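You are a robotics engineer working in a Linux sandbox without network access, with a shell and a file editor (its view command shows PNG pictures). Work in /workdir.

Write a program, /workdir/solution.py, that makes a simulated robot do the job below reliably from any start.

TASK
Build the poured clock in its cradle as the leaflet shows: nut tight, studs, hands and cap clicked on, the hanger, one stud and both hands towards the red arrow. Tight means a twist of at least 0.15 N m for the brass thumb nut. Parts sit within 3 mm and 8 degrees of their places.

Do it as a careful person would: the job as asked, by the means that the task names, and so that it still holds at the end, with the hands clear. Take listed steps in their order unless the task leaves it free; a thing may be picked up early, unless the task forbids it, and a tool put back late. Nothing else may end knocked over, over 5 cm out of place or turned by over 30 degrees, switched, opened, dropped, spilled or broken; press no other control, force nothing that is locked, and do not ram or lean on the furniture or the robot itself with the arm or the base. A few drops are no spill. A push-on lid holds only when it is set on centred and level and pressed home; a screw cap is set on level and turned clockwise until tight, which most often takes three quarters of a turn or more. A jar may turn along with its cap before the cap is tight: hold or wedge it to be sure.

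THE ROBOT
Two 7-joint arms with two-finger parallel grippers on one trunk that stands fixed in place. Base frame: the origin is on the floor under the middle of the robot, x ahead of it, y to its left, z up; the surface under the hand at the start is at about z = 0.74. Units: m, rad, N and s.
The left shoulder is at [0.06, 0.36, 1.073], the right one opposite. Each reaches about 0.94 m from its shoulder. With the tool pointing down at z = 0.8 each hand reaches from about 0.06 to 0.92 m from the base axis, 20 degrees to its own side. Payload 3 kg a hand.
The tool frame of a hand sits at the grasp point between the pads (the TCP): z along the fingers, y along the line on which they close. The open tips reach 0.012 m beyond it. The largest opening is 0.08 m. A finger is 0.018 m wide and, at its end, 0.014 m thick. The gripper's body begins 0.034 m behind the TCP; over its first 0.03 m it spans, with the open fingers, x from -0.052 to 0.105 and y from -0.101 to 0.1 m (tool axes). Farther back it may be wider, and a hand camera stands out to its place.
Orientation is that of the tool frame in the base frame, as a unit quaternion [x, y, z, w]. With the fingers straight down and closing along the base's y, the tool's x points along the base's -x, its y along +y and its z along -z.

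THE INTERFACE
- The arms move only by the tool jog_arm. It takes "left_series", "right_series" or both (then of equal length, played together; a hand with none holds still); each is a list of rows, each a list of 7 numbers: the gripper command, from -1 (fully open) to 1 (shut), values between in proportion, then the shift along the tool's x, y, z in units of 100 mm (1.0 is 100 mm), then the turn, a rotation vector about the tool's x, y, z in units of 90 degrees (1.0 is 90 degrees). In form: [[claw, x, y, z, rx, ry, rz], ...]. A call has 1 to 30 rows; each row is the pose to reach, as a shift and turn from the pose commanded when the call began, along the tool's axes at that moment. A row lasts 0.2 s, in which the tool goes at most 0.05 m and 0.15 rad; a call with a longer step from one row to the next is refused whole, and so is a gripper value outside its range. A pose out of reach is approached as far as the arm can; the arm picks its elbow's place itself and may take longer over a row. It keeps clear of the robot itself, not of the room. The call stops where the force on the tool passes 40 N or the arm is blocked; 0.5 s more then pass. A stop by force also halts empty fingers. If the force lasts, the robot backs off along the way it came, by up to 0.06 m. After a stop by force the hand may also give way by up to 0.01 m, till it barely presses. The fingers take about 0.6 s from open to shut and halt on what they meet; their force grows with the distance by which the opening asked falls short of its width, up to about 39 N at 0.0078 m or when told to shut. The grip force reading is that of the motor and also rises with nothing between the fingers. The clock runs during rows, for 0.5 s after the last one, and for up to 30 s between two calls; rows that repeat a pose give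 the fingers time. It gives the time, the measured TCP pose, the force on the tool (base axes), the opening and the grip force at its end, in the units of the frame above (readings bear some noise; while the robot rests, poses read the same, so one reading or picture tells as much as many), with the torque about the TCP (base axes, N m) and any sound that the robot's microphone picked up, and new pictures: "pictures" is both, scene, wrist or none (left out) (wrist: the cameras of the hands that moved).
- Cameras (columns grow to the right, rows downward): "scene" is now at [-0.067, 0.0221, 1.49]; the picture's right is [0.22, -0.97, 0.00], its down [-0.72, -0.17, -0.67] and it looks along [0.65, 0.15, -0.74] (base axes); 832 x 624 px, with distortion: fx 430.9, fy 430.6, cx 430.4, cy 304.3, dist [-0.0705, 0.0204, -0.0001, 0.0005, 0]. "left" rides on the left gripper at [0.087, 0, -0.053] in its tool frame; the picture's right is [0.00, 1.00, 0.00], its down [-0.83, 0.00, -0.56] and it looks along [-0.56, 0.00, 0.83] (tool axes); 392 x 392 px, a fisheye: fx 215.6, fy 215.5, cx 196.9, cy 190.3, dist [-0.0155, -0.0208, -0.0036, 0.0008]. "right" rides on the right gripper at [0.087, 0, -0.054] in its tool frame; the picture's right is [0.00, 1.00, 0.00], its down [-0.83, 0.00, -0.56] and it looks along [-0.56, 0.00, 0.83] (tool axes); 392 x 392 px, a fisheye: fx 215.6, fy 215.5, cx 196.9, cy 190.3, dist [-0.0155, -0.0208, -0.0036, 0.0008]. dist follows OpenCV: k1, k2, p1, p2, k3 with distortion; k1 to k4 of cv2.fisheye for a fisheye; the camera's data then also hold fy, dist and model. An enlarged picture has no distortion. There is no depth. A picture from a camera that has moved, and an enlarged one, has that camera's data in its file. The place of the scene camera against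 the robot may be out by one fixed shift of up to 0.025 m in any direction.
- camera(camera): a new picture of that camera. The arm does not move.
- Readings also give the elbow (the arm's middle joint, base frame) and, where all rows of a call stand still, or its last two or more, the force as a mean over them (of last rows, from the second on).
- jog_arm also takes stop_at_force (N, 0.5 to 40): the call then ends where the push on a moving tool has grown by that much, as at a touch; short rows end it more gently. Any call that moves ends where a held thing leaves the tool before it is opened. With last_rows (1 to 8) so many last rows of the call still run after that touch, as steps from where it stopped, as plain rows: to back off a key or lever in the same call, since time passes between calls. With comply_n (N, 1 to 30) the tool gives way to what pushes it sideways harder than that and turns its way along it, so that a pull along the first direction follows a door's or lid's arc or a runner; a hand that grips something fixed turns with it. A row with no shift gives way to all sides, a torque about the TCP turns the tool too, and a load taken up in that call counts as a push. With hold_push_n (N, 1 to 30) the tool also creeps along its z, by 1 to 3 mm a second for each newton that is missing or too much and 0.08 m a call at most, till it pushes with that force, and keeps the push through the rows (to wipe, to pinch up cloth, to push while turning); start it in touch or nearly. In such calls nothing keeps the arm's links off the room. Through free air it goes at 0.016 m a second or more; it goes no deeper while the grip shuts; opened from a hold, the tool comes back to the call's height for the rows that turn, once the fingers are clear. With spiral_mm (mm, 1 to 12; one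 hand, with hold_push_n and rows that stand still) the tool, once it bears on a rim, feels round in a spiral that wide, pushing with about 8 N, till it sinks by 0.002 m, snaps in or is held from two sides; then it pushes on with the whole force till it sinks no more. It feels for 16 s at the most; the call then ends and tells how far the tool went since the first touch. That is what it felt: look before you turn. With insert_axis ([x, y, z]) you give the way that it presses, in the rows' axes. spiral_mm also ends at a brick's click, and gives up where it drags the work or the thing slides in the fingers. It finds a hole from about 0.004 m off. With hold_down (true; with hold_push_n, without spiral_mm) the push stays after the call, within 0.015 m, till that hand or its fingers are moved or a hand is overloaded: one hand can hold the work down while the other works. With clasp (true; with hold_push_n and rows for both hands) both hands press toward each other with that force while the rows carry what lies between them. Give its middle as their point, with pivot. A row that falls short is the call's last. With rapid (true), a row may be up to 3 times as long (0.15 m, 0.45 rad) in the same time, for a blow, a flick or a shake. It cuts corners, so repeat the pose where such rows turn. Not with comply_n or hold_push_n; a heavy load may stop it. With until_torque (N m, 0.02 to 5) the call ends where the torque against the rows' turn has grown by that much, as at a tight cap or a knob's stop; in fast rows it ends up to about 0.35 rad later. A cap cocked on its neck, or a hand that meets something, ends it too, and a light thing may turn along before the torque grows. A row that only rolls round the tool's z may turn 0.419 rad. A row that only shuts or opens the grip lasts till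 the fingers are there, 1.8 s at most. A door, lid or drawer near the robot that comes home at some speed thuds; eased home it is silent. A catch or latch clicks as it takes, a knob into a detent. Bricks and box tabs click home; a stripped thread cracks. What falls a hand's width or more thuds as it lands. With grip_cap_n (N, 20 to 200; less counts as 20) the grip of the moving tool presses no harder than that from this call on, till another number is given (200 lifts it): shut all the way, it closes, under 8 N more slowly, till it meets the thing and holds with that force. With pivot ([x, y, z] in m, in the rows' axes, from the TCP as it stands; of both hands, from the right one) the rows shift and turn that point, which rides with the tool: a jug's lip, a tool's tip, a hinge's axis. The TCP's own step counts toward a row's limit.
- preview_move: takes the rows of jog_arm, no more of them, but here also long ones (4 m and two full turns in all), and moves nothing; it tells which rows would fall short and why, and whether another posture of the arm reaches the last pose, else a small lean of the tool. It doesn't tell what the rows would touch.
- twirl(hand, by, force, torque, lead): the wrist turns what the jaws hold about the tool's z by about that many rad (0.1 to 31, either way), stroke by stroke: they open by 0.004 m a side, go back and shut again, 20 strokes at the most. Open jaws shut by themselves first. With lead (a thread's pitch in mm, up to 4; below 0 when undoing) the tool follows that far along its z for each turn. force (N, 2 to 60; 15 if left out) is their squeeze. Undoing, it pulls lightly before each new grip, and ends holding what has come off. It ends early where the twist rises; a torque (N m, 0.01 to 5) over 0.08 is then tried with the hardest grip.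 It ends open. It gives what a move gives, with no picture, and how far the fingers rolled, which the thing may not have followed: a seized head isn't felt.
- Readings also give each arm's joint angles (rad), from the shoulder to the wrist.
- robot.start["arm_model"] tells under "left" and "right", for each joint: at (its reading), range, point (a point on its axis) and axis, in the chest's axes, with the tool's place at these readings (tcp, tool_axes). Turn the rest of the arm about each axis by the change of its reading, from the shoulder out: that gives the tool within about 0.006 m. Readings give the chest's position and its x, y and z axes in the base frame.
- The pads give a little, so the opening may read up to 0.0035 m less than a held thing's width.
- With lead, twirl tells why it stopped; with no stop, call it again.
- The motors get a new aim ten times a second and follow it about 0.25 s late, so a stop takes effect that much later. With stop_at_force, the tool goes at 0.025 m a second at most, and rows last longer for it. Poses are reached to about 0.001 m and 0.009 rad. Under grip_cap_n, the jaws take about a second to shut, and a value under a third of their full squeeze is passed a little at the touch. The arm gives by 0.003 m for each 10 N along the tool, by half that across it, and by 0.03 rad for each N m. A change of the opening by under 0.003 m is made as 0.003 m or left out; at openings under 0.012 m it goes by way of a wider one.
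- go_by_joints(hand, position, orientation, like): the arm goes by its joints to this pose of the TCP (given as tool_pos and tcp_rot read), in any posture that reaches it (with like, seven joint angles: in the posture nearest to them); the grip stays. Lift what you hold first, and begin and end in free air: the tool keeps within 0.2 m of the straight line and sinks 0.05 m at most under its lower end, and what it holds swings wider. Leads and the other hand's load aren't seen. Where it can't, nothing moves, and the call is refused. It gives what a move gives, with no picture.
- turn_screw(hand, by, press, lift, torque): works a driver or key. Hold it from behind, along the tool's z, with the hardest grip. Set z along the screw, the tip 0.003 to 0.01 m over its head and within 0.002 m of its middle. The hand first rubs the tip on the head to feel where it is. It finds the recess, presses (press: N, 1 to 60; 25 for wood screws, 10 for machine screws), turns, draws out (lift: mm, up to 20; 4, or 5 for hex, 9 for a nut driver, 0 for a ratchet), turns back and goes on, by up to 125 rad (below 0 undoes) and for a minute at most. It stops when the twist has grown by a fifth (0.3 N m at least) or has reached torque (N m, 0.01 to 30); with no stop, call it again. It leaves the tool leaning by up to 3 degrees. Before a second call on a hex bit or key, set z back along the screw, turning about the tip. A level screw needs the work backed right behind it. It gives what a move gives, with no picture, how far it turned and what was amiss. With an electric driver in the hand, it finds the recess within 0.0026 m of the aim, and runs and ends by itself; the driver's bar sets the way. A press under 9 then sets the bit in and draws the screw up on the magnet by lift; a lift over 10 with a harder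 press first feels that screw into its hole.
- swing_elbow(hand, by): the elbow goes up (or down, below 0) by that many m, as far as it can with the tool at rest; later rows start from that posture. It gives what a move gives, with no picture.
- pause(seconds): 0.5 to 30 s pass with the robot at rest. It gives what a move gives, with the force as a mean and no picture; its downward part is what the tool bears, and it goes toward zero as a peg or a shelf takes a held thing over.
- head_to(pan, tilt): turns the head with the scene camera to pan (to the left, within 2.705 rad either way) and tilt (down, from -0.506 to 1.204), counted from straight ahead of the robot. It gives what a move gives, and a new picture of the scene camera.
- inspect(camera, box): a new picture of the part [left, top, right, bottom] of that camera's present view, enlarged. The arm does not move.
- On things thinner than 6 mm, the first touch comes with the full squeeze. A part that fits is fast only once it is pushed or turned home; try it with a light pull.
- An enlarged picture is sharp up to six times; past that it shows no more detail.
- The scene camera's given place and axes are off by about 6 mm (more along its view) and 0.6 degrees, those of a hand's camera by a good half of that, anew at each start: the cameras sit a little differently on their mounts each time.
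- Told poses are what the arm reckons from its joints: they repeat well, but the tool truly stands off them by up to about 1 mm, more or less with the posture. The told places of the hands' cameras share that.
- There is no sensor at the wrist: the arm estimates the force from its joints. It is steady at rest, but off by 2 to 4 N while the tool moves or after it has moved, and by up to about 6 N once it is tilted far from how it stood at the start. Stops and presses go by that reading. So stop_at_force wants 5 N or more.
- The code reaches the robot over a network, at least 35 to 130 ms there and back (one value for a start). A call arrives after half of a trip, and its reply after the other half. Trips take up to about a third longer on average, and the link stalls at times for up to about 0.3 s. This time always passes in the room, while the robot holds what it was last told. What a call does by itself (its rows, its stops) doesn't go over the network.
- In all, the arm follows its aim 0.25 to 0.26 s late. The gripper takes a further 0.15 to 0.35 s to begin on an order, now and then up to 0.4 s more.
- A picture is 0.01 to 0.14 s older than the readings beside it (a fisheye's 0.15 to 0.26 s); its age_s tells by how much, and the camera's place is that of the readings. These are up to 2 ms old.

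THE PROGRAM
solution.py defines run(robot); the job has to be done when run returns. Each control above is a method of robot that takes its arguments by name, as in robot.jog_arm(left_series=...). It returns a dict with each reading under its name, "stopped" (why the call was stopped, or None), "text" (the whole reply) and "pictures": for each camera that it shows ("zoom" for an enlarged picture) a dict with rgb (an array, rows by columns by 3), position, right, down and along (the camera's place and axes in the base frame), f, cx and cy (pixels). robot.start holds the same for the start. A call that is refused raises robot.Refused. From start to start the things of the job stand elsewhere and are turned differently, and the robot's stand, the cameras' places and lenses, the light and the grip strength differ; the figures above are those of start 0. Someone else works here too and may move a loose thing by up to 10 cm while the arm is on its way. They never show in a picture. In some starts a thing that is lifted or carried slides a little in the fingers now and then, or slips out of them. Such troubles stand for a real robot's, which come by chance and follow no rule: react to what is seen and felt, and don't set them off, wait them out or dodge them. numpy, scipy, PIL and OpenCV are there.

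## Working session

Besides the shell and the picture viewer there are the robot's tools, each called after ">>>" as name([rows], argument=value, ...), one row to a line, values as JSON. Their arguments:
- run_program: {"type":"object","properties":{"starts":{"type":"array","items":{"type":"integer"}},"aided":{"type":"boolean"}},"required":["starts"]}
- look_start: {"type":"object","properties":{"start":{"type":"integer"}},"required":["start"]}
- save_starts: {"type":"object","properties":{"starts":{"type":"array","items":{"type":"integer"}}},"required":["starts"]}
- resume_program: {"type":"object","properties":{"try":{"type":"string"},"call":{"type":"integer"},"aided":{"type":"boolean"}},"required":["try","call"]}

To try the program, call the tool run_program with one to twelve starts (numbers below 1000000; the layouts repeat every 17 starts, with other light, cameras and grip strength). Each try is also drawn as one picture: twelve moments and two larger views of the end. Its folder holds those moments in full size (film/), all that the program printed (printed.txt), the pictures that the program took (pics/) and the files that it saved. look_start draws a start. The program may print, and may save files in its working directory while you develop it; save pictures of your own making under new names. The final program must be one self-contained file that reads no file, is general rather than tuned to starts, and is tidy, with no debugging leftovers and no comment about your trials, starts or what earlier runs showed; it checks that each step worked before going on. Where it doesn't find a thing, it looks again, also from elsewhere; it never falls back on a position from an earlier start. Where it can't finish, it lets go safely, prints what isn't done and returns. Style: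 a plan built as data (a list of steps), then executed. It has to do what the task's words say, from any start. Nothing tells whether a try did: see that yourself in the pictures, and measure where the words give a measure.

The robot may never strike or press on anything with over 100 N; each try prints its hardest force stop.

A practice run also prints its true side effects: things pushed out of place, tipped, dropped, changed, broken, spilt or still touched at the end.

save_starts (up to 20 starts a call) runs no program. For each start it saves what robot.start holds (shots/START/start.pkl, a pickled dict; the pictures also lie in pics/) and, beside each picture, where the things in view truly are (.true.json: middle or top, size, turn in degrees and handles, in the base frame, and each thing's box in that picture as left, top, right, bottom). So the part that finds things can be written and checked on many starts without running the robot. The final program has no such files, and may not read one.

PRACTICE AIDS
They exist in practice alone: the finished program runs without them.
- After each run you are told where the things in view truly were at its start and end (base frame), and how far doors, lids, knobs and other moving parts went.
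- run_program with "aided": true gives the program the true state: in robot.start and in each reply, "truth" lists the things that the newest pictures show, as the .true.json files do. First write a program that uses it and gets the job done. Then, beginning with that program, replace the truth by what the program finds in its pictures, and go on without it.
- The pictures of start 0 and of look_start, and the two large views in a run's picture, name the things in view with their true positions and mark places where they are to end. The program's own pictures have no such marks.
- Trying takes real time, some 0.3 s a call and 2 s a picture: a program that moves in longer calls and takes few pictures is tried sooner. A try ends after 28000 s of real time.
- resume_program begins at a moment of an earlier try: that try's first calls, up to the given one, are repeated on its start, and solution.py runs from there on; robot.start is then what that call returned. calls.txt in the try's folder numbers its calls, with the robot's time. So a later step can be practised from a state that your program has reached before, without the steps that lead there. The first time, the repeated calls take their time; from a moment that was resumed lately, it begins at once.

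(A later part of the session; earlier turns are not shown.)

```bash
cd /workdir; cat dev/mk dev/lg dev/x_drop.py; dev/lg 084_start433 6 7 | cut -c1-170 | head -50
```

```text
#!/bin/bash
# mk [final] | mk LAST ATTEMPTS [RUN FIRST]
cd /workdir
if [ "$1" = final ]; then cat src/[a-z]_*.py > solution.py; exit; fi
{ cat src/[a-z]_*.py dev/hook.py; echo "LAST=${1:-99}; ATTEMPTS=${2:-ATTEMPTS}; RESUME='$3'; FIRST=${4:-0}; SAVE=${SAVE:-1}"; [ -n "$EXTRA" ] && cat $EXTRA; } > solution.py
python3 -m py_compile solution.py && rm -rf __pycache__
[ -n "$3" ] && grep "=== step $4 " runs/$3/log.txt
exit 0
#!/bin/bash
# lg RUN [FIRSTSTEP [LASTSTEP]] : compact log
d=$(ls -d /workdir/runs/*$1* | tail -1)
sed -n "/=== step ${2:-[0-9]*} /,/=== step $((${3:-98}+1)) /p" $d/log.txt | grep -v "s travel\|s rise\|s grip\|s let_go\|s park\|s press${X:+\|$X}" | sed 's/stopped in row [0-9]* ([a-z]* hand): the force on the tool changed.*/TOUCH/; s/  */ /g; s/\[ /[/g; s/-0\b/0/g; s/\. /,/g; s/\.\]/]/g; s/identify<measure/ident/; s/check_load/load/; s/ tilt / t/; s/ yaw / y/' | cut -c1-${W:-150}
DROPS={1:1,3:1,4:1,6:1,8:1,9:1,10:1}
@patch(_Job,'carry_out')
def _(old,self,step):
    i=[s is step for s in PLAN].index(True); D['todrop']=DROPS.get(i,0)
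    D.setdefault('rng',np.random.default_rng(int(1e4*sum(D['start']['left_tool_pos']))+SEED))
    return old(self,step) or i>=4
@patch(Arm,'follow')
def _(old,self,poses,openings=None,touching=False,**k):
    if self.load and D.get('todrop') and sys._getframe(2).f_code.co_name=='travel' and len(poses)>8:
        D['todrop']-=1; n=int(D['rng'].integers(1,min(9,len(poses)-5))); kind=self.load; w=min(WIDEST,self.reading('grip_width')+(0.04 if kind=='face' else 0.012))
        self.load=None
        old(self,poses[:n+3],[self.opening]*n+[w]*3,True); self.take_measured(); D['dropped']=1; D['kind']=kind
        log(f"   DROP {kind} at {ts(self.pose)}")
        raise Trouble(f"the {kind} was dropped")
    return old(self,poses,openings,touching,**k)
SEED=11
=== step 6 at call 484 real 1207s: third stud clicked in
 survey cra:[734 97] fac:[760 92] nut:[753 92] stu:[763 162],[730 23],[864 -103],[894 -135] yel:[662 -125] whi:[667 -185] cap:[753 -149]
 obs115 fitted<identify s0.83 [862.9 -103.3 755.4] y0.0 t0.2 d[0.9 0.2 1,] || stud[863, -103, 756]y-34t0 stud[898, -134, 747]y-105t180
 route 1.5s right cost 3.54 mid [6,0,9.6] pick [863.2 -103.2 771,] hd 15 ln -30 rl 0 place [820.1 75.5 808.9] hd 32 ln -30 rl 0
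 obs117 spot<sight s0.80 [862.7 -104,754.8] y0.0 t0.3 d[0.1 0.8 0.6] || stud[863, -103, 756]y-34t0 stud[898, -134, 747]y-105t180
 obs118 spot<sight s0.59 [863.2 -102.9 754.9] y0.0 t0.4 d[0.4 1.1 0.1] || stud[863, -103, 756]y-34t0 stud[898, -134, 747]y-105t180
501 1288s lower<close_on r [863.2 -103.2 778.5] hd 15 ln -30 rl 0 F[1,1,-2] w23.1 
502 1290s lower<close_on r [863.6 -102.8 770.8] hd 15 ln -30 rl 0 F[1,1,-2] w23.1 
 DROP stud at [821.8 47.7 869.9] hd 57 ln -29 rl 0
>>> third stud clicked in: the stud was dropped
 survey cra:[735 96] fac:[760 92] nut:[753 93] stu:[763 162],[731 23],[870 -1],[894 -135] yel:[662 -125] whi:[668 -185] cap:[753 -149]
 TRUE stud[767, 161, 794]y-178t0 stud[875, 0, 747]y-24t180 stud[734, 23, 794]y-88t0 stud[898, -134, 747]y-105t180
 obs119 fitted<identify s0.25 [820.1 72.4 790,] y-108.2 t89.9 d[0.4 -2.9 -3.3] || face[751, 92, 789]y-13t0 nut[751, 92, 796]y-6t0
 obs121 fitted<identify s0.22 [817.9 80,793.5] y35.5 t152.1 d[0.3 4.3 0.1] || nut[751, 92, 796]y-6t0 face[751, 92, 789]y-13t0
 survey cra:[735 96] fac:[760 92] nut:[753 93] stu:[763 162],[730 23],[870 -1],[894 -135] yel:[662 -125] whi:[668 -185] cap:[753 -149]
 obs123 fitted<identify s0.81 [873.1 -3.2 744.6] y0.0 t0.1 d[3,-2.3 0.8] || stud[875, 0, 747]y-24t180 stud[898, -134, 747]y-105t180
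 obs125 ident s0.86 [872.9 -3.4 752.8] y0.0 t179.8 d[0.2 0.2 0.4] || stud[875, 0, 747]y-24t180 stud[898, -134, 747]y-105t180
 route 0.5s none
 route 0.3s none
 route 12.8s right cost 7.15 mid [-4,0,11] pick [454.7 -5.3 755.5] hd 45 ln -20 rl 0 place [673.2 112.7 805.1] hd 152 ln 70 rl 0
 route 1.3s none
 route 3.4s none
>>> third stud clicked in: there is no room for the fingers
 survey cra:[735 97] fac:[761 92] nut:[754 92] stu:[764 161],[732 22],[872 -2],[896 -138] yel:[662 -126] whi:[668 -187] cap:[754 -151]
 obs127 fitted<identify s0.23 [819.9 79.6 789.2] y1.8 t90.1 d[0.2 4.4 -4,] || face[751, 92, 789]y-13t0 nut[751, 92, 796]y-6t0
 obs129 fitted<identify s0.20 [816.2 76.3 790.5] y-33.3 t106.0 d[-1.9 0.6 -3,] || face[751, 92, 789]y-13t0 nut[751, 92, 796]y-6t0
 survey cra:[735 97] fac:[761 92] nut:[754 92] stu:[764 161],[732 22],[872 -2],[896 -138] yel:[662 -126] whi:[668 -187] cap:[754 -151]
 obs131 fitted<identify s0.80 [897.7 -134.2 741.3] y0.0 t0.1 d[1.7 3.7 -4.1] || stud[898, -134, 747]y-105t180 stud[875, 0, 747]y-24t180
 obs133 ident s0.88 [897.7 -134.1 749.4] y0.0 t179.8 d[0,0,0.6] || stud[898, -134, 747]y-105t180 stud[875, 0, 747]y-24t180
 route 0.3s none
 route 0.3s none
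 route 8.9s right cost 7.15 mid [-4,0,11] pick [454.7 -5.3 755.5] hd 45 ln -20 rl 0 place [673.2 112.7 805.1] hd 152 ln 70 rl 0
 route 1.6s right cost 9.22 mid [-2,0,13.8] pick [890.3 -136.1 756,] hd 15 ln -25 rl 0 place [466.6 6.6 758.9] hd 45 ln 50 rl 0
 obs135 spot<sight s0.80 [897.4 -134.8 749.4] y0.0 t179.8 d[0.3 0.7 0,] || stud[898, -134, 747]y-105t180 stud[875, 0, 747]y-24t180
 obs136 spot<sight s0.69 [898,-133.8 749.2] y0.0 t179.7 d[0.6 1,0.2] || stud[898, -134, 747]y-105t180 stud[875, 0, 747]y-24t180
554 1430s lower<close_on r [890.7 -136.1 764.9] hd 15 ln -25 rl 0 F[0,2,-1] w23.1 
555 1432s lower<close_on r [890.7 -136.3 756.5] hd 15 ln -25 rl 0 F[-2,1,0] w23.1 
 obs137 see_load<put_down s0.76 [-3.8 0.2 9.9] y0.0 t22.6 d[0.1 0.2 0,]
560 1441s lower<put_down r [466.5 5.8 766.3] hd 45 ln 52 rl 0 F[-3,-1,-3] w11.2 
561 1443s lower<put_down r [468,6.7 759.2] hd 45 ln 52 rl 0 F[-1,-1,-1] w11.2 
 survey cra:[734 97] fac:[759 93] nut:[753 92] stu:[762 161],[730 23],[869 0],[459 3] yel:[661 -125] whi:[667 -185] cap:[753 -149]
 obs138 fitted<identify s0.83 [464.3 4.8 747,] y59.1 t90.3 d[4.8 1.8 1.6] || stud[463, 4, 747]y-135t90 yellow[681, -124, 759]y1t0
 route 3.9s none
 route 4.3s right cost 7.21 mid [-4,0,11] pick [455.9 -3.7 755.4] hd 45 ln -20 rl 0 place [673.2 112.7 805.1] hd 152 ln 70 rl 0
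 obs140 spot<sight s0.74 [465,4.5 746.5] y59.4 t90.2 d[0.7 0.3 0.4] || stud[463, 4, 747]y-135t90 yellow[681, -124, 759]y1t0
 obs141 spot<sight s0.87 [464.8 4.7 746.6] y56.1 t90.3 d[0.2 0.2 0.1] || stud[463, 4, 747]y-135t90 yellow[681, -124, 759]y1t0
582 1504s lower<close_on r [455.9 -3.2 763.5] hd 45 ln -20 rl 0 F[-2,3,-2] w23.1 
583 1506s lower<close_on r [456.7 -4.1 755.5] hd 45 ln -21 rl 0 F[0,1,0] w23.1 
 obs142 see_load<spot s0.71 [-8.2 0.1 13.3] y-180.0 t110.0 d[0.1 0.1 0.9]
 obs143 spot<sight s0.85 [682.2 109.3 792,] y166.6 t0.0 d[1.1 0.8 0.1] || stud[663, 118, 805]y-80t1 face[751, 92, 789]y-13t0
```

```bash
cd /workdir; dev/lg 084_start439 9 9 | cut -c1-150 | grep -v "^ obs.*look_into\|face\[" | head -70; ls runs | tail -10
```

```text
=== step 9 at call 802 real 1629s: white hand clicked on, to the arrow
 survey fac:[750 -41] nut:[759 31] stu:[804 -57],[720 -109],[667 -23] yel:[746 -42] whi:[674 -297] cap:[635 -21],[852 -406]
 obs139 fitted<identify s0.95 [670.9 -295,758,] y0.1 t0.6 d[-2.9 1.6 1,] || white[699, -295, 759]y0t0 cradle[727, -38, 763]y169t0
 route 0.2s right cost 0.99 mid [0,0,9.6] pick [671,-295,769.6] hd 0 ln 1 rl 0 place [741,-40.9 821.9] hd 169 ln 0 rl 0
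 obs141 spot<sight s0.91 [671.5 -295.6 756.9] y0.1 t0.8 d[0.6 0.6 -1.1] || white[699, -295, 759]y0t0 cradle[727, -38, 763]y169t0
 obs142 spot<sight s0.94 [671.7 -294.7 756.9] y0.1 t0.6 d[0.2 0.9 0.1] || white[699, -295, 759]y0t0 cradle[727, -38, 763]y169t0
818 1611s lower<close_on r [672,-294.9 776.1] hd 0 ln 1 rl 0 F[1,0,2] w26.0 
819 1613s lower<close_on r [671.6 -294.5 768.5] hd 0 ln 1 rl 0 F[0,-1,1] w26.0 
 DROP white hand at [725.6 -146.1 844.2] hd 55 ln 0 rl 0
>>> white hand clicked on, to the arrow: the white hand was dropped
 survey fac:[750 -40] nut:[759 31] stu:[804 -56],[720 -109],[667 -23] yel:[746 -42] whi:[705 -149] cap:[635 -21],[851 -406]
 TRUE white[737, -152, 742]y172t178
 obs143 fitted<identify s0.56 [742,-41.1 802.8] y170.4 t2.5 d[1,0.2 -7.5] || nut[743, -40, 796]y-83t0 movement[734, -39, 794]y169t0
 obs145 fitted<identify s0.58 [742,-40.9 802.6] y170.7 t7.3 d[1,0.1 -7.7] || nut[743, -40, 796]y-83t0 movement[734, -39, 794]y169t0
 survey fac:[750 -40] nut:[759 31] stu:[804 -56],[720 -109],[667 -23] yel:[746 -42] whi:[705 -149] cap:[635 -21],[851 -406]
 obs147 fitted<identify s0.89 [709.3 -149.3 741.1] y-8.2 t0.6 d[4.6 0.4 -6.9] || white[737, -152, 742]y172t178 stud[726, -109, 794]y-172t0
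 route 0.0s none
 route 1.5s none
 route 0.5s none
 route 0.5s none
 route 3.7s none
 route 8.3s none
 obs149 spot<sight s0.89 [709.9 -148.8 744.2] y-8.0 t178.6 d[0.5 0.5 0.9] || white[737, -152, 742]y172t178 cradle[727, -38, 763]y169t0
 obs150 spot<sight s0.92 [709.7 -148.8 744.2] y-8.0 t178.5 d[0.2 0.1 0,] || white[737, -152, 742]y172t178 cradle[727, -38, 763]y169t0
850 1690s lower<close_on r [718.2 -161.3 762,] hd 70 ln -10 rl 0 F[-1,-2,2] w47.6 
851 1692s lower<close_on r [718.5 -160.8 754.2] hd 70 ln -10 rl 0 F[-1,-2,3] w47.6 
>>> white hand clicked on, to the arrow: the fingers have missed the white hand
 survey fac:[750 -38] nut:[757 35] stu:[804 -53],[721 -106],[667 -21] yel:[747 -39] whi:[719 -146] cap:[635 -18],[851 -406]
 obs151 fitted<identify s0.48 [741.7 -37.4 810.2] y168.7 t19.8 d[0.8 3.5 0.1] || nut[743, -37, 796]y-83t0 yellow[726, -34, 805]y170t0
 obs153 fitted<identify s0.56 [744.5 -37.1 804.6] y157.0 t47.6 d[3.5 3.8 -5.7] || nut[743, -37, 796]y-83t0 movement[734, -36, 794]y169t0
 survey fac:[750 -38] nut:[757 35] stu:[804 -53],[721 -106],[667 -21] yel:[747 -39] whi:[719 -147] cap:[635 -18],[851 -406]
 obs155 fitted<identify s0.81 [724.3 -143.8 742,] y-14.6 t0.7 d[5.5 2.7 -6,] || white[751, -151, 742]y165t178 stud[727, -106, 794]y-172t0
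 route 0.0s none
 route 1.7s none
 route 0.5s none
 route 0.6s none
 route 4.2s none
 route 9.7s none
 obs157 spot<sight s0.92 [724.4 -144.7 744.4] y-14.8 t178.6 d[0.2 0.8 -1.7] || white[751, -151, 742]y165t178 cradle[728, -35, 763]y169t0
 obs158 spot<sight s0.87 [724.6 -144.7 744.8] y-14.8 t178.4 d[0.1 0.1 0.4] || white[751, -151, 742]y165t178 cradle[728, -35, 763]y169t0
879 1767s lower<close_on r [743.7 -160.1 762.5] hd 70 ln -10 rl 0 F[-1,0,2] w71.2 
880 1769s lower<close_on r [743.9 -160.2 754.6] hd 70 ln -10 rl 0 F[-2,-1,3] w71.2 
>>> white hand clicked on, to the arrow: the fingers have missed the white hand
 survey fac:[749 -36] stu:[750 36],[804 -50],[667 -19],[721 -103] yel:[746 -36] whi:[746 -151] cap:[635 -16],[851 -405]
 survey fac:[750 -35] stu:[748 37],[803 -49],[721 -103],[666 -19] yel:[746 -36] whi:[746 -150] cap:[635 -16],[853 -406]
 obs163 fitted<identify s0.56 [741.4 -34.9 806.7] y172.8 t50.0 d[0.6 0.9 -3.6] || nut[743, -35, 796]y-82t0 movement[734, -34, 794]y170t0
 survey fac:[750 -35] nut:[756 37] stu:[803 -49],[720 -103],[667 -19] yel:[746 -36] whi:[746 -150] cap:[635 -16],[853 -406]
 obs165 fitted<identify s0.91 [750.2 -148.5 741.2] y-7.3 t1.1 d[4.5 1.7 -6.8] || white[778, -152, 742]y173t178 cradle[728, -33, 763]y170t0
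 route 0.0s none
 route 2.0s none
 route 0.7s none
 route 0.6s none
 route 4.3s none
 route 7.0s none
 obs167 spot<sight s0.89 [750.9 -148.5 744,] y-7.3 t178.9 d[0.6 0,-1.2] || white[778, -152, 742]y173t178 cradle[728, -33, 763]y170t0
 obs168 spot<sight s0.90 [750.7 -148.6 744.5] y-7.3 t178.8 d[0.2 0.2 0.5] || white[778, -152, 742]y173t178 cradle[728, -33, 763]y170t0
917 1865s lower<close_on r [772,-160.7 762.7] hd 80 ln -10 rl 0 F[0,0,2] w70.8 
918 1867s lower<close_on r [772.3 -161.1 754.1] hd 80 ln -10 rl 0 F[-1,0,3] w70.8 
>>> white hand clicked on, to the arrow: the fingers have missed the white hand
 survey fac:[749 -35] nut:[755 38] stu:[803 -49],[720 -103],[667 -19] yel:[745 -36] cap:[635 -16],[852 -405]
 obs169 fitted<identify s0.50 [742.8 -37.2 808,] y162.3 t33.4 d[0.7 -1.4 -2.2] || nut[743, -35, 796]y-82t0 movement[734, -34, 794]y170t0
 obs171 fitted<identify s0.56 [741.1 -36.4 803.5] y171.9 t7.8 d[-1,0.6 -6.8] || nut[743, -35, 796]y-82t0 movement[734, -34, 794]y170t0
 survey fac:[749 -35] nut:[755 37] stu:[803 -49],[720 -103],[667 -19] yel:[745 -36] cap:[635 -16],[852 -405]
>>> white hand clicked on, to the arrow: no white hand is to be found
 survey fac:[749 -35] nut:[755 37] stu:[720 -103],[803 -49],[667 -19] yel:[745 -36] cap:[635 -16],[852 -405]
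 obs173 fitted<identify s0.52 [742.9 -35.3 803.4] y169.2 t3.5 d[0.8 0.5 -6.8] || nut[743, -35, 796]y-82t0 movement[734, -34, 794]y170t0
 obs175 fitted<identify s0.56 [742.3 -35.3 804.4] y168.9 t7.3 d[0.2 0.5 -5.9] || nut[743, -35, 796]y-82t0 movement[734, -34, 794]y170t0
 survey fac:[749 -35] nut:[755 37] stu:[803 -49],[720 -103],[667 -19] yel:[745 -36] cap:[635 -16],[852 -405]
>>> white hand clicked on, to the arrow: no white hand is to be found
 survey fac:[749 -35] nut:[755 38] stu:[803 -49],[720 -103],[667 -19] yel:[744 -36] cap:[635 -16],[852 -405]
083_start430
083_start431
084_start432
084_start433
084_start434
084_start435
084_start436
084_start437
084_start438
084_start439
```

```bash
cd /workdir; cat src/d_arm.py
```

```text
# ---------------------------------------------------------------- the arms

TIP, PALM = 12.3 * MM, -34 * MM  # where the fingers end and begin, along the tool
WIDEST = 0.08
FULL_STRETCH = 0.715  # from the shoulder to the wrist
BODY = np.vstack([  # points on a hand
    block([-16, 0, 16], range(-85, 86, 17), [-34]), block(range(-32, 33, 16), range(-102, 103, 17), [-39]),
    block([-32, 32], [-102, 102], [-65, -90]), block([-54], range(-45, 46, 15), [-46, -90]),
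    block([50, 67, 84, 101], range(-36, 37, 18), [-50]), block([101], [-36, 0, 36], [-90]),
    drum(75, -140, -200, -260, count=10)])


def finger_points(width, opening):
    """Points all over the fingers on their way between two openings (tool frame)."""
    return np.vstack([block(np.linspace(-9, 9, 5), side * np.linspace(width / 2 / MM, opening / 2 / MM + thick, 6), [z])
                      for side in (-1, 1) for z, thick in ((TIP / MM, 14), (3, 15), (-6, 17), (-20, 25))])


def finger_solids(opening):
    """What the fingers hide from their camera (tool frame)."""
    return [block([-x, x], side * (opening / 2 / MM + np.array(ys)), zs) for side in (-1, 1)
            for x, ys, zs in ((10.5, [0.5, 13], [-7, 10.5]), (13, [3, 28], [-45, -4]))]


class Chain:
    """The joints of one arm, to tell which poses it reaches."""

    def __init__(self, model, chest):
        self.rest = np.array(model["at"])
        self.low, self.high = np.array(model["range"]).T
        self.axes = np.array(model["axis"]) @ chest.rot.T
        self.points = chest(model["point"])
        self.tool = chest @ Pose(model["tcp"], np.array(model["tool_axes"]).T)

    def forward(self, joints):
        """The tool's pose at these joint angles, and the Jacobian there."""
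        moved, points, axes = Pose(), [], []
        for point, axis, angle in zip(self.points, self.axes, joints - self.rest):
            points.append(moved(point))
            axes.append(moved.rot @ axis)
            rot = turn(*axis * angle)
            moved = moved @ Pose(point - rot @ point, rot)
        tool = moved @ self.tool
        return tool, np.hstack([np.cross(axes, tool.at - points), axes]).T

    def solve(self, pose, joints, rounds):
        """Joint angles for a pose, starting from the given ones, and by how much they miss it."""
        for _ in range(rounds):
            tool, jacobian = self.forward(joints)
            error = np.r_[pose.at - tool.at, rotvec(pose.rot @ tool.rot.T)]
            inverse = jacobian.T @ np.linalg.inv(jacobian @ jacobian.T + 1e-4 * np.eye(6))
            ease = np.maximum(0, self.low + 0.3 - joints) - np.maximum(0, joints - self.high + 0.3)
            step = inverse @ error + 0.3 * (ease - inverse @ jacobian @ ease)
            joints = np.clip(joints + step * min(1, 0.4 / (abs(step).max() + 1e-9)), self.low, self.high)
        return joints, norm(error[:3]) + 0.1 * norm(error[3:])


class Arm:
    """One arm with its gripper. It keeps track of the commanded pose, from which rows are counted."""

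    def __init__(self, rig, side):
        self.rig, self.side = rig, side
        start = rig.robot.start
        self.chain = Chain(start["arm_model"][side], Pose(start["chest position"], np.array(start["chest axes"]).T))
        self.shoulder = self.chain.points[0]
        rest = self.chain.tool
        self.middle_twist = (bearing(-rest.rot[:, 0]) - bearing(rest.at - self.shoulder) + self.chain.axes[6, 2]
                             * ((self.chain.low[6] + self.chain.high[6]) / 2 - self.chain.rest[6]))
        outward = np.sign(self.shoulder[1])
        self.parking = Pose([0.34, outward * 0.5, TABLE + 0.27], attitude(outward * 15 * DEG))
        self.home = self.posture(self.parking)[0]
        for _ in range(8):  # the elbow is to lean outward a little, which keeps it out of the head's view
            self.home = self.chain.solve(self.parking, np.r_[-0.28, self.home[1:]], 10)[0]
        self.optics = start["pictures"][side]
        self.lens = self.pose.inverse @ View(self.optics).camera
        self.opening, self.load, self.hold = self.reading("grip_width"), None, None
        self.take_measured()

    def reading(self, name):
        return self.rig.readings[f"{self.side}_{name}"]

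    @property
    def pose(self):
        return Pose(self.reading("tool_pos"), Rotation.from_quat(self.reading("tcp_rot")).as_matrix())

    @property
    def force(self):
        return np.array(self.reading("ft_force"))

    @property
    def is_parked(self):
        return norm(self.aim.at - self.parking.at) < 0.02

    def grips(self, kind):
        """Tells whether the fingers stand as they do with such a part between them."""
        part = PARTS[kind]
        return abs(self.reading("grip_width") + MM - (part.height if kind == "face" else part.width)) < 2.5 * MM

    def take_measured(self):
        self.aim, self.doubt, self.samples = self.pose, np.inf, 0

    def polar(self, pose):
        """A pose as distance, azimuth, height, twist and swing about this shoulder."""
        offset = pose.at - self.shoulder
        rot = turn(z=-bearing(offset)) @ pose.rot @ DOWN
        swing = np.cross(UP, rot[:, 2])
        swing *= np.arctan2(norm(swing), rot[2, 2]) / max(norm(swing), 1e-9)
        twist = self.middle_twist + wrap(bearing(turn(*-swing) @ rot[:, 0]) - self.middle_twist)
        return np.array([norm(offset[:2]), bearing(offset), offset[2], twist, *swing[:2]])

    def arc(self, start, end, count, pull_in=0.0):
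        """Poses from one to the other that stay within the range of the wrist."""
        first, last = self.polar(start), self.polar(end)
        poses = []
        for share in np.linspace(0, 1, count + 1)[1:]:
            distance, azimuth, height, twist, *swing = first + (last - first) * share
            place = self.shoulder + (distance - pull_in * np.sin(np.pi * share)) * level(azimuth) + height * UP
            poses.append(Pose(place, turn(z=azimuth) @ turn(*swing) @ attitude(twist)))
        return poses

    def stretch(self, pose):
        x, y, z = pose.inverse(self.shoulder)
        return np.hypot(np.hypot(x, y) - 0.088, z + 0.207)

    def strain(self, pose):
        """How awkward a pose is for this arm: near 0 when easy, infinite when out of reach."""
        stretch, twist = self.stretch(pose), abs(self.polar(pose)[3] - self.middle_twist)
        if stretch > FULL_STRETCH or twist > 158 * DEG:
            return np.inf
        return (max(0, stretch - 0.68) / 0.025) ** 2 + (max(0, twist - 110 * DEG) / (45 * DEG)) ** 2

    def posture(self, pose):
        """The joint angles with which the arm gets to a pose from its first one, and by how much they miss it."""
        joints = self.chain.rest
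        for between in self.arc(self.chain.tool, pose, 5):
            joints, _ = self.chain.solve(between, joints, 3)
        return self.chain.solve(pose, joints, 12)

    def reaches(self, pose):
        if np.isinf(self.strain(pose)):
            return False
        joints, miss = self.posture(pose)
        return miss < 2 * MM and min((joints - self.chain.low).min(), (self.chain.high - joints).min()) > 0.12

    def follow(self, poses, openings=None, touching=False, **options):
        """Goes through the poses, a row for each, and returns the last reply."""
        rows = list(zip(poses, openings or [self.opening] * len(poses)))
        travelled = norm(poses[-1].at - self.aim.at)
        while rows:
            count = 15 if len(rows) > 15 and norm(np.ptp([self.polar(pose)[3] for pose, _ in rows[:30]])) > 2.5 else 30
            batch, rows = rows[:count], rows[count:]
            series = []
            for pose, opening in batch:
                step = self.aim.inverse @ pose
                series.append([float(np.clip(1 - 2 * opening / WIDEST, -1, 1)), *(10 * step.at).tolist(),
                               *(rotvec(step.rot) / (90 * DEG)).tolist()])
            reply = self.rig.call("jog_arm", **{f"{self.side}_series": series}, **options)
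            self.aim, self.opening = batch[-1]
            if reply["stopped"]:
                self.take_measured()
                if self.load and "left the tool" in reply["stopped"]:
                    kind, self.load = self.load, None
                    raise Trouble(f"the {kind} has slipped out of the fingers")
                if not touching:
                    raise Trouble(f"the {self.side} arm was stopped: {reply['stopped']}")
                return reply
        if not touching:
            self.settle(travelled)
        return reply

    def settle(self, travelled):
        """In free air the measured pose scatters about the commanded one, so it corrects the account."""
        measured = self.pose
        miss, twist = measured.at - self.aim.at, rotvec(measured.rot @ self.aim.rot.T)
        if np.isfinite(self.doubt) and (norm(miss) > 6 * MM or norm(twist) > 2 * DEG):
            self.take_measured()
            raise FellShort(f"the {self.side} arm fell short")
        self.samples = min(self.samples + 1, 6)
        self.doubt = min(self.doubt, 1.0) + (0.003 * travelled) ** 2
        gain = self.doubt / (self.doubt + (0.45 * MM) ** 2)
        self.doubt *= 1 - gain
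        self.aim = Pose(self.aim.at + gain * miss, turn(*twist / self.samples) @ self.aim.rot)

    def line(self, start, end, step):
        swing = rotvec(end.rot @ start.rot.T)
        count = int(max(norm(end.at - start.at) / step, norm(swing) / min(0.12, 5 * step))) + 1
        return [Pose(start.at + (end.at - start.at) * share, turn(*swing * share) @ start.rot)
                for share in np.linspace(0, 1, count + 1)[1:]]

    def move(self, pose, opening=None, step=0.03, rest=1, **options):
        """Goes straight to a pose and stays there for some rows."""
        self.opening = self.opening if opening is None else opening
        return self.follow(self.line(self.aim, pose, step) + [pose] * rest, **options)

    def grip(self, opening, **options):
        self.move(self.aim, opening, rest=0, **options)

    def clear(self, pose, terrain):
        """Tells whether the hand and its load stay well above everything in this pose."""
        return terrain.clearance(pose(np.vstack([BODY, finger_points(0, WIDEST), *self.carried()])), 20) > 12 * MM

    def drawn_in(self, pose):
        """The pose, or one nearer to the shoulder if it is too far."""
        while self.stretch(pose) > FULL_STRETCH:
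            pose += -2 * MM * level(bearing(pose.at - self.shoulder))
        return pose

    def travel(self, pose, terrain, opening=None):
        """Goes up, over and down to a pose, as low as the things on the way allow."""
        for pull_in, height in product((0, 0.08), TABLE + np.array([0.07, 0.1, 0.13, 0.17, 0.22, 0.28])):
            start, end = (self.drawn_in(stop + max(0, height - stop.at[2]) * UP) for stop in (self.aim, pose))
            distance, azimuth, rise, twist, *swing = abs(self.polar(end) - self.polar(start))
            count = max((np.hypot(distance + np.pi * pull_in, rise) + 0.9 * azimuth) / 0.04,
                        (azimuth + twist + norm(swing)) / 0.13)
            way = self.arc(start, end, int(count) + 1, pull_in)
            if all(self.clear(between, terrain) for between in [start] + way):
                break
        if opening is not None and abs(opening - self.opening) > MM:
            self.move(start, rest=0)
            self.opening = opening
        self.follow(self.line(self.aim, start, 0.03) + way + self.line(end, pose, 0.03) + [pose] * 3)

    def park(self, terrain, opening=None):
        """Goes out of the way. The joints stay as steep leans have wound them, so they are set back."""
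        try:
            self.travel(self.parking, terrain, opening)
        except FellShort:
            self.move(self.aim + (self.parking.at[2] - self.aim.at[2]) * UP, touching=True)
        if abs(self.reading("joint angles") - self.home).max() > 0.35:
            with suppress(Trouble):
                self.rig.call("go_by_joints", hand=self.side, position=self.parking.at.tolist(),
                              orientation=Rotation.from_matrix(self.parking.rot).as_quat().tolist(),
                              like=self.home.tolist())
            self.take_measured()

    def lower(self, pose, slow=8 * MM, force=5):
        """Goes down to a pose, feeling its way at the end, and returns how far above it the tool stopped."""
        if self.aim.at[2] > pose.at[2] + slow + MM:
            self.move(pose + slow * UP, step=0.01, rest=0)
        self.move(pose, step=1.5 * MM, touching=True, stop_at_force=force)
        return self.pose.at[2] - pose.at[2]

    def rise(self, height, way=UP):
        self.move(Pose([*self.aim.at[:2], self.pose.at[2]], self.aim.rot) + height * way, step=8 * MM, rest=0)

    def look(self, points, margin):
        """An enlarged view of these points and the margin (mm) round them, with the fingers ruled out."""
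        view = self.rig.zoom(self.side, self.optics, (self.pose @ self.lens).inverse(padded(points, margin)))
        view.camera = self.pose @ self.lens
        view.blank([self.pose(solid) for solid in finger_solids(self.reading("grip_width"))])
        return view

    def carried(self):
        return [self.hold(solid) for _, solid in PARTS[self.load].shape] if self.load else []

    def calibrate(self):
        """Finds how the camera really sits on the open gripper, from the finger pads in its picture."""
        view = self.rig.zoom(self.side, self.optics, self.lens.inverse(padded(points_of(PADS), 10)))
        view.camera = self.lens
        pads = observe(view, PADS, guess(Pose(), 4, (0.35, 0.01, 0.35)), blur=0.01)
        if pads.support > 0.6:
            self.lens = pads.pose.inverse @ self.lens


class Rig:
    """The robot with its newest readings."""

    def __init__(self, robot):
        self.robot, self.readings, self.snapped = robot, robot.start, False
        self.arms = [Arm(self, "left"), Arm(self, "right")]

    def call(self, control, **arguments):
        """Uses a control of the robot, and notes the readings and whether a part was heard to snap in or pop out."""
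        try:
            reply = getattr(self.robot, control)(**arguments)
        except self.robot.Refused as refusal:
            raise Trouble(f"{control} was refused: {refusal}") from refusal
        if "left_tool_pos" in reply:
            self.readings = reply
        for sound in re.findall("snap|pop", str(reply.get("heard"))):
            self.snapped = sound == "snap"
        return reply

    def zoom(self, camera, optics, points):
        """An enlarged view that takes in these points, given in the camera's own frame."""
        matrix = np.array([[optics["f"], 0, optics["cx"]], [0, optics["fy"], optics["cy"]], [0, 0, 1]])
        project = cv2.fisheye.projectPoints if optics["model"] == "fisheye" else cv2.projectPoints
        ahead = np.maximum(points, [-np.inf, -np.inf, 0.02])[None]
        pixels = project(ahead, np.zeros(3), np.zeros(3), matrix, np.array(optics["dist"]))[0].reshape(-1, 2)
        size = np.array(optics["rgb"].shape[1::-1])
        half = size * np.clip((np.ptp(pixels, axis=0) / size).max(), 1 / 6, 0.9) / 2
        middle = np.clip((pixels.min(0) + pixels.max(0)) / 2, half, size - half)
        box = np.rint([*middle - half, *middle + half]).astype(int).tolist()
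        return View(self.call("inspect", camera=camera, box=box)["pictures"]["zoom"])
```

```bash
cd /workdir; cat src/a_base.py; sed -n 1,75p src/c_parts.py
```

```text
"""Builds the poured clock in its cradle, in the order of the leaflet.

The head camera finds the things roughly, the hand cameras measure them, and a small planner picks
the arm and the grasp for each part. Lengths are in m; the sizes of the parts are written in mm.
"""
import re
from collections import namedtuple
from contextlib import suppress
from itertools import accumulate, chain, islice, product

import cv2
import numpy as np
from scipy.linalg import block_diag
from scipy.optimize import least_squares
from scipy.spatial.transform import Rotation

MM = 0.001
DEG = np.pi / 180
UP = np.array([0.0, 0.0, 1.0])
DOWN = np.diag([-1.0, 1.0, -1.0])  # a tool that points down, its camera towards the robot
TABLE = 0.74  # about; each thing's height is measured
norm = np.linalg.norm


class Trouble(Exception):
    """A step did not go as it should and has to be tried again."""


class FellShort(Trouble):
    """An arm did not get to a pose."""


TROUBLES = (Trouble, ValueError, cv2.error)  # the other two come of fitting to a picture that shows nothing of use


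# ---------------------------------------------------------------- geometry

def turn(x=0.0, y=0.0, z=0.0):
    """The matrix of a rotation vector."""
    return cv2.Rodrigues(np.array([x, y, z], float))[0]


def rotvec(rot):
    return Rotation.from_matrix(rot).as_rotvec()


def level(angle):
    """The level unit vector at this angle."""
    return np.array([np.cos(angle), np.sin(angle), 0.0])


def bearing(vector):
    return np.arctan2(vector[1], vector[0])


def wrap(angle, period=2 * np.pi):
    return (angle + period / 2) % period - period / 2


def off_ray(eye, through, point):
    """How far a point lies off the ray from the eye through another one."""
    return norm(np.cross(through - eye, point - eye)) / norm(through - eye)


def main_axis(points):
    """The level direction in which points spread the most, towards their thinner end."""
    spread = (points - points.mean(0)) * [1, 1, 0]
    axis = np.linalg.svd(spread, full_matrices=False)[2][0]
    return axis if np.sum((spread @ axis) ** 3) > 0 else -axis


def attitude(heading, lean=0.0):
    """A tool whose camera looks along the heading and whose fingers lean that way."""
    return turn(z=heading) @ turn(y=-lean) @ DOWN


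class Pose:
    """A place and an orientation. Calling it maps points from its frame to the outer one."""

    def __init__(self, at=(0, 0, 0), rot=np.eye(3)):
        self.at, self.rot = np.array(at, float), np.array(rot, float)

    def __call__(self, points):
        return np.asarray(points) @ self.rot.T + self.at

    def __matmul__(self, other):
        return Pose(self(other.at), self.rot @ other.rot)

    def __add__(self, shift):
        return Pose(self.at + shift, self.rot)

    @property
    def inverse(self):
        return Pose(-self.at @ self.rot, self.rot.T)

    @property
    def yaw(self):
        return bearing(self.rot[:, 0])

    @property
    def tilt(self):
        return np.arccos(np.clip(self.rot[2, 2], -1, 1))


def flat(at, yaw=0.0):
    return Pose(at, turn(z=yaw))


def drum(radius, *heights, at=(0, 0), count=40):
    """Rings round an upright axis, from sizes in mm."""
    return MM * np.array([radius * level(angle) + [*at, height] for height in heights
                          for angle in np.arange(count) * 2 * np.pi / count])


def block(xs, ys, zs):
    """All points of a grid, from sizes in mm."""
    return MM * np.array(list(product(xs, ys, zs)), float)


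def padded(points, margin):
    """The points with a margin (mm) round each."""
    return (points[:, None] + block(*[[-0.8 * margin, 0.8 * margin]] * 3)).reshape(-1, 3)


# ---------------------------------------------------------------- the parts

# A part's frame has its origin in the middle of the underside (for a stud: of its head), z along the shaft
# and x towards the hanger, the arrow or the tip. The cradle's origin is on the table, under the nest.

def pointer(cue, length):
    """The shape of a clock hand."""
    sections = [*np.linspace((4, 4.7), (length - 8, 3.5), 12), (length, 0)]
    return [(cue, np.vstack([block([x], [-half, half], [0.8, 3]) for x, half in sections])), (cue, drum(8.2, 0, 4))]


def facing_sides():
    """The edges of both finger pads, fully open, as their own camera sees them (tool frame)."""
    edges = MM * np.array([[(9.3, 41.5, 9.35), (9.3, 46.5, 9.35)], [(9.7, 48.75, 8.3), (9.7, 48.9, -4.2)],
                           [(8.5, 48, -5.7), (-6.5, 47.85, -5.7)], [(-7.6, 46, -5.63), (-7.6, 42, -5.63)]])
    return [("dark", (edge * [1, side, 1])[::side]) for edge in edges for side in (1, -1)]


def placed(shape, pose):
    return [(cue, pose(solid)) for cue, solid in shape]


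def points_of(shape):
    return np.vstack([solid for _, solid in shape])


PADS = facing_sides()
CASE = np.vstack([block([-27.7, 27.7], [-26.5, 26.5], [1, 14.6]), block([-26.5, 26.5], [-27.7, 27.7], [1, 14.6]),
                  block([-26.5, 26.5], [-26.5, 26.5], [0, 15.7])])
HANGER = block([28, 46], [-8, 8], [0, 2])
SHAFT = [("brass", drum(4.6, 16, 30)), (None, drum(2.5, 31, 38)), ("brass", drum(1.5, 38, 47))]
BASE = [("brass", block([-101.2, 131.2], [-101.2, 101.2], [0, 18])),
        ("red", np.vstack([block([99.5], [-12.5, 12.5], [18]), block([128], [0], [18])]))]
POSTS = [("dark", drum(6.7, 21, 45.6, at=corner)) for corner in product((-50, 50), repeat=2)]
NEST = [block([-33, 33], [-33, 33], [30])] + [block([17 * x, 33 * x], [17 * y, 33 * y], [37])
                                              for x, y in product((-1, 1), repeat=2)]
STUD = [("shiny brass", np.vstack([drum(2.45, 0, -4), drum(1.5, -5.4)])),
        ("shiny brass", np.vstack([drum(6.42, 0, 8), drum(5.7, 8.7)]))]
NUT = [("shiny brass", drum(11.2, 0, 9.1)), ("dark", drum(4.3, 9.1))]
CAP = [("red", np.vstack([drum(6.46, 0.1, 8.1), drum(5.8, 8.75)]))]
PERCH = [block([-5.5, 5.5], [-5.5, 5.5], [0]), block([0, 62], [-2, 2], [0.8])]  # the stand under each clock hand
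HOLE_CIRCLE = 71.3


def tipped(tilt, ways=(0,), yaws=(0,)):
    """Turns by a tilt towards each of the ways, of a thing with each of the yaws (all in degrees)."""
    return [Pose(rot=turn(z=way * DEG) @ turn(y=tilt * DEG) @ turn(z=yaw * DEG)) for way, yaw in product(ways, yaws)]


def aslant(*tilts):
    """How a round part may lean on something."""
    return [(tipped(tilt, range(0, 360, 45)), (10, 10, 0.1)) for tilt in tilts]


def tumbled(length):
    """How a dropped clock hand may lie: propped up or on edge, and with its ends mistaken from afar."""
    lies = [Pose(rot=turn(y=pitch * DEG) @ turn(x=roll * DEG))
            for pitch, roll in ((0, 0), (-20, 0), (20, 0), (38, 0), (0, 35), (0, -35), (6, 65), (6, -65), (6, 90))]
    return [([end @ lie for end in (Pose(), flat(((length - 16) * MM, 0, 0), np.pi)) for lie in lies], (10, 6, 6))]


# The ways in which a thing may rest: turns about its middle, and by how many degrees it may differ from them.
UPRIGHT = [(tipped(0), (0.5, 0.5, 0.1))]
LYING, ON_PIN_AND_RIM = ([(tipped(tilt, range(0, 360, 30)), (0.5, 0.5, 10))] for tilt in (90, 48))
LEANING = [(tipped(26, range(0, 360, 60)), (6, 6, 0.1))]
SQUARE = [(tipped(0, range(0, 90, 15)), 6)]
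PROPPED = [(tipped(26, range(0, 360, 45), range(0, 90, 30)), 9)]
TOPPLED = [([pose + 16 * MM * UP for pose in tipped(tilt, range(0, 360, 30))], 9) for tilt in (48, 90)]
POINTING = [(tipped(0), (2, 2, 5)), (tipped(20), 5)]


class Part:
    """A kind of thing. The fingers take it by a body of this width and height, keeping off its lowest part.
```

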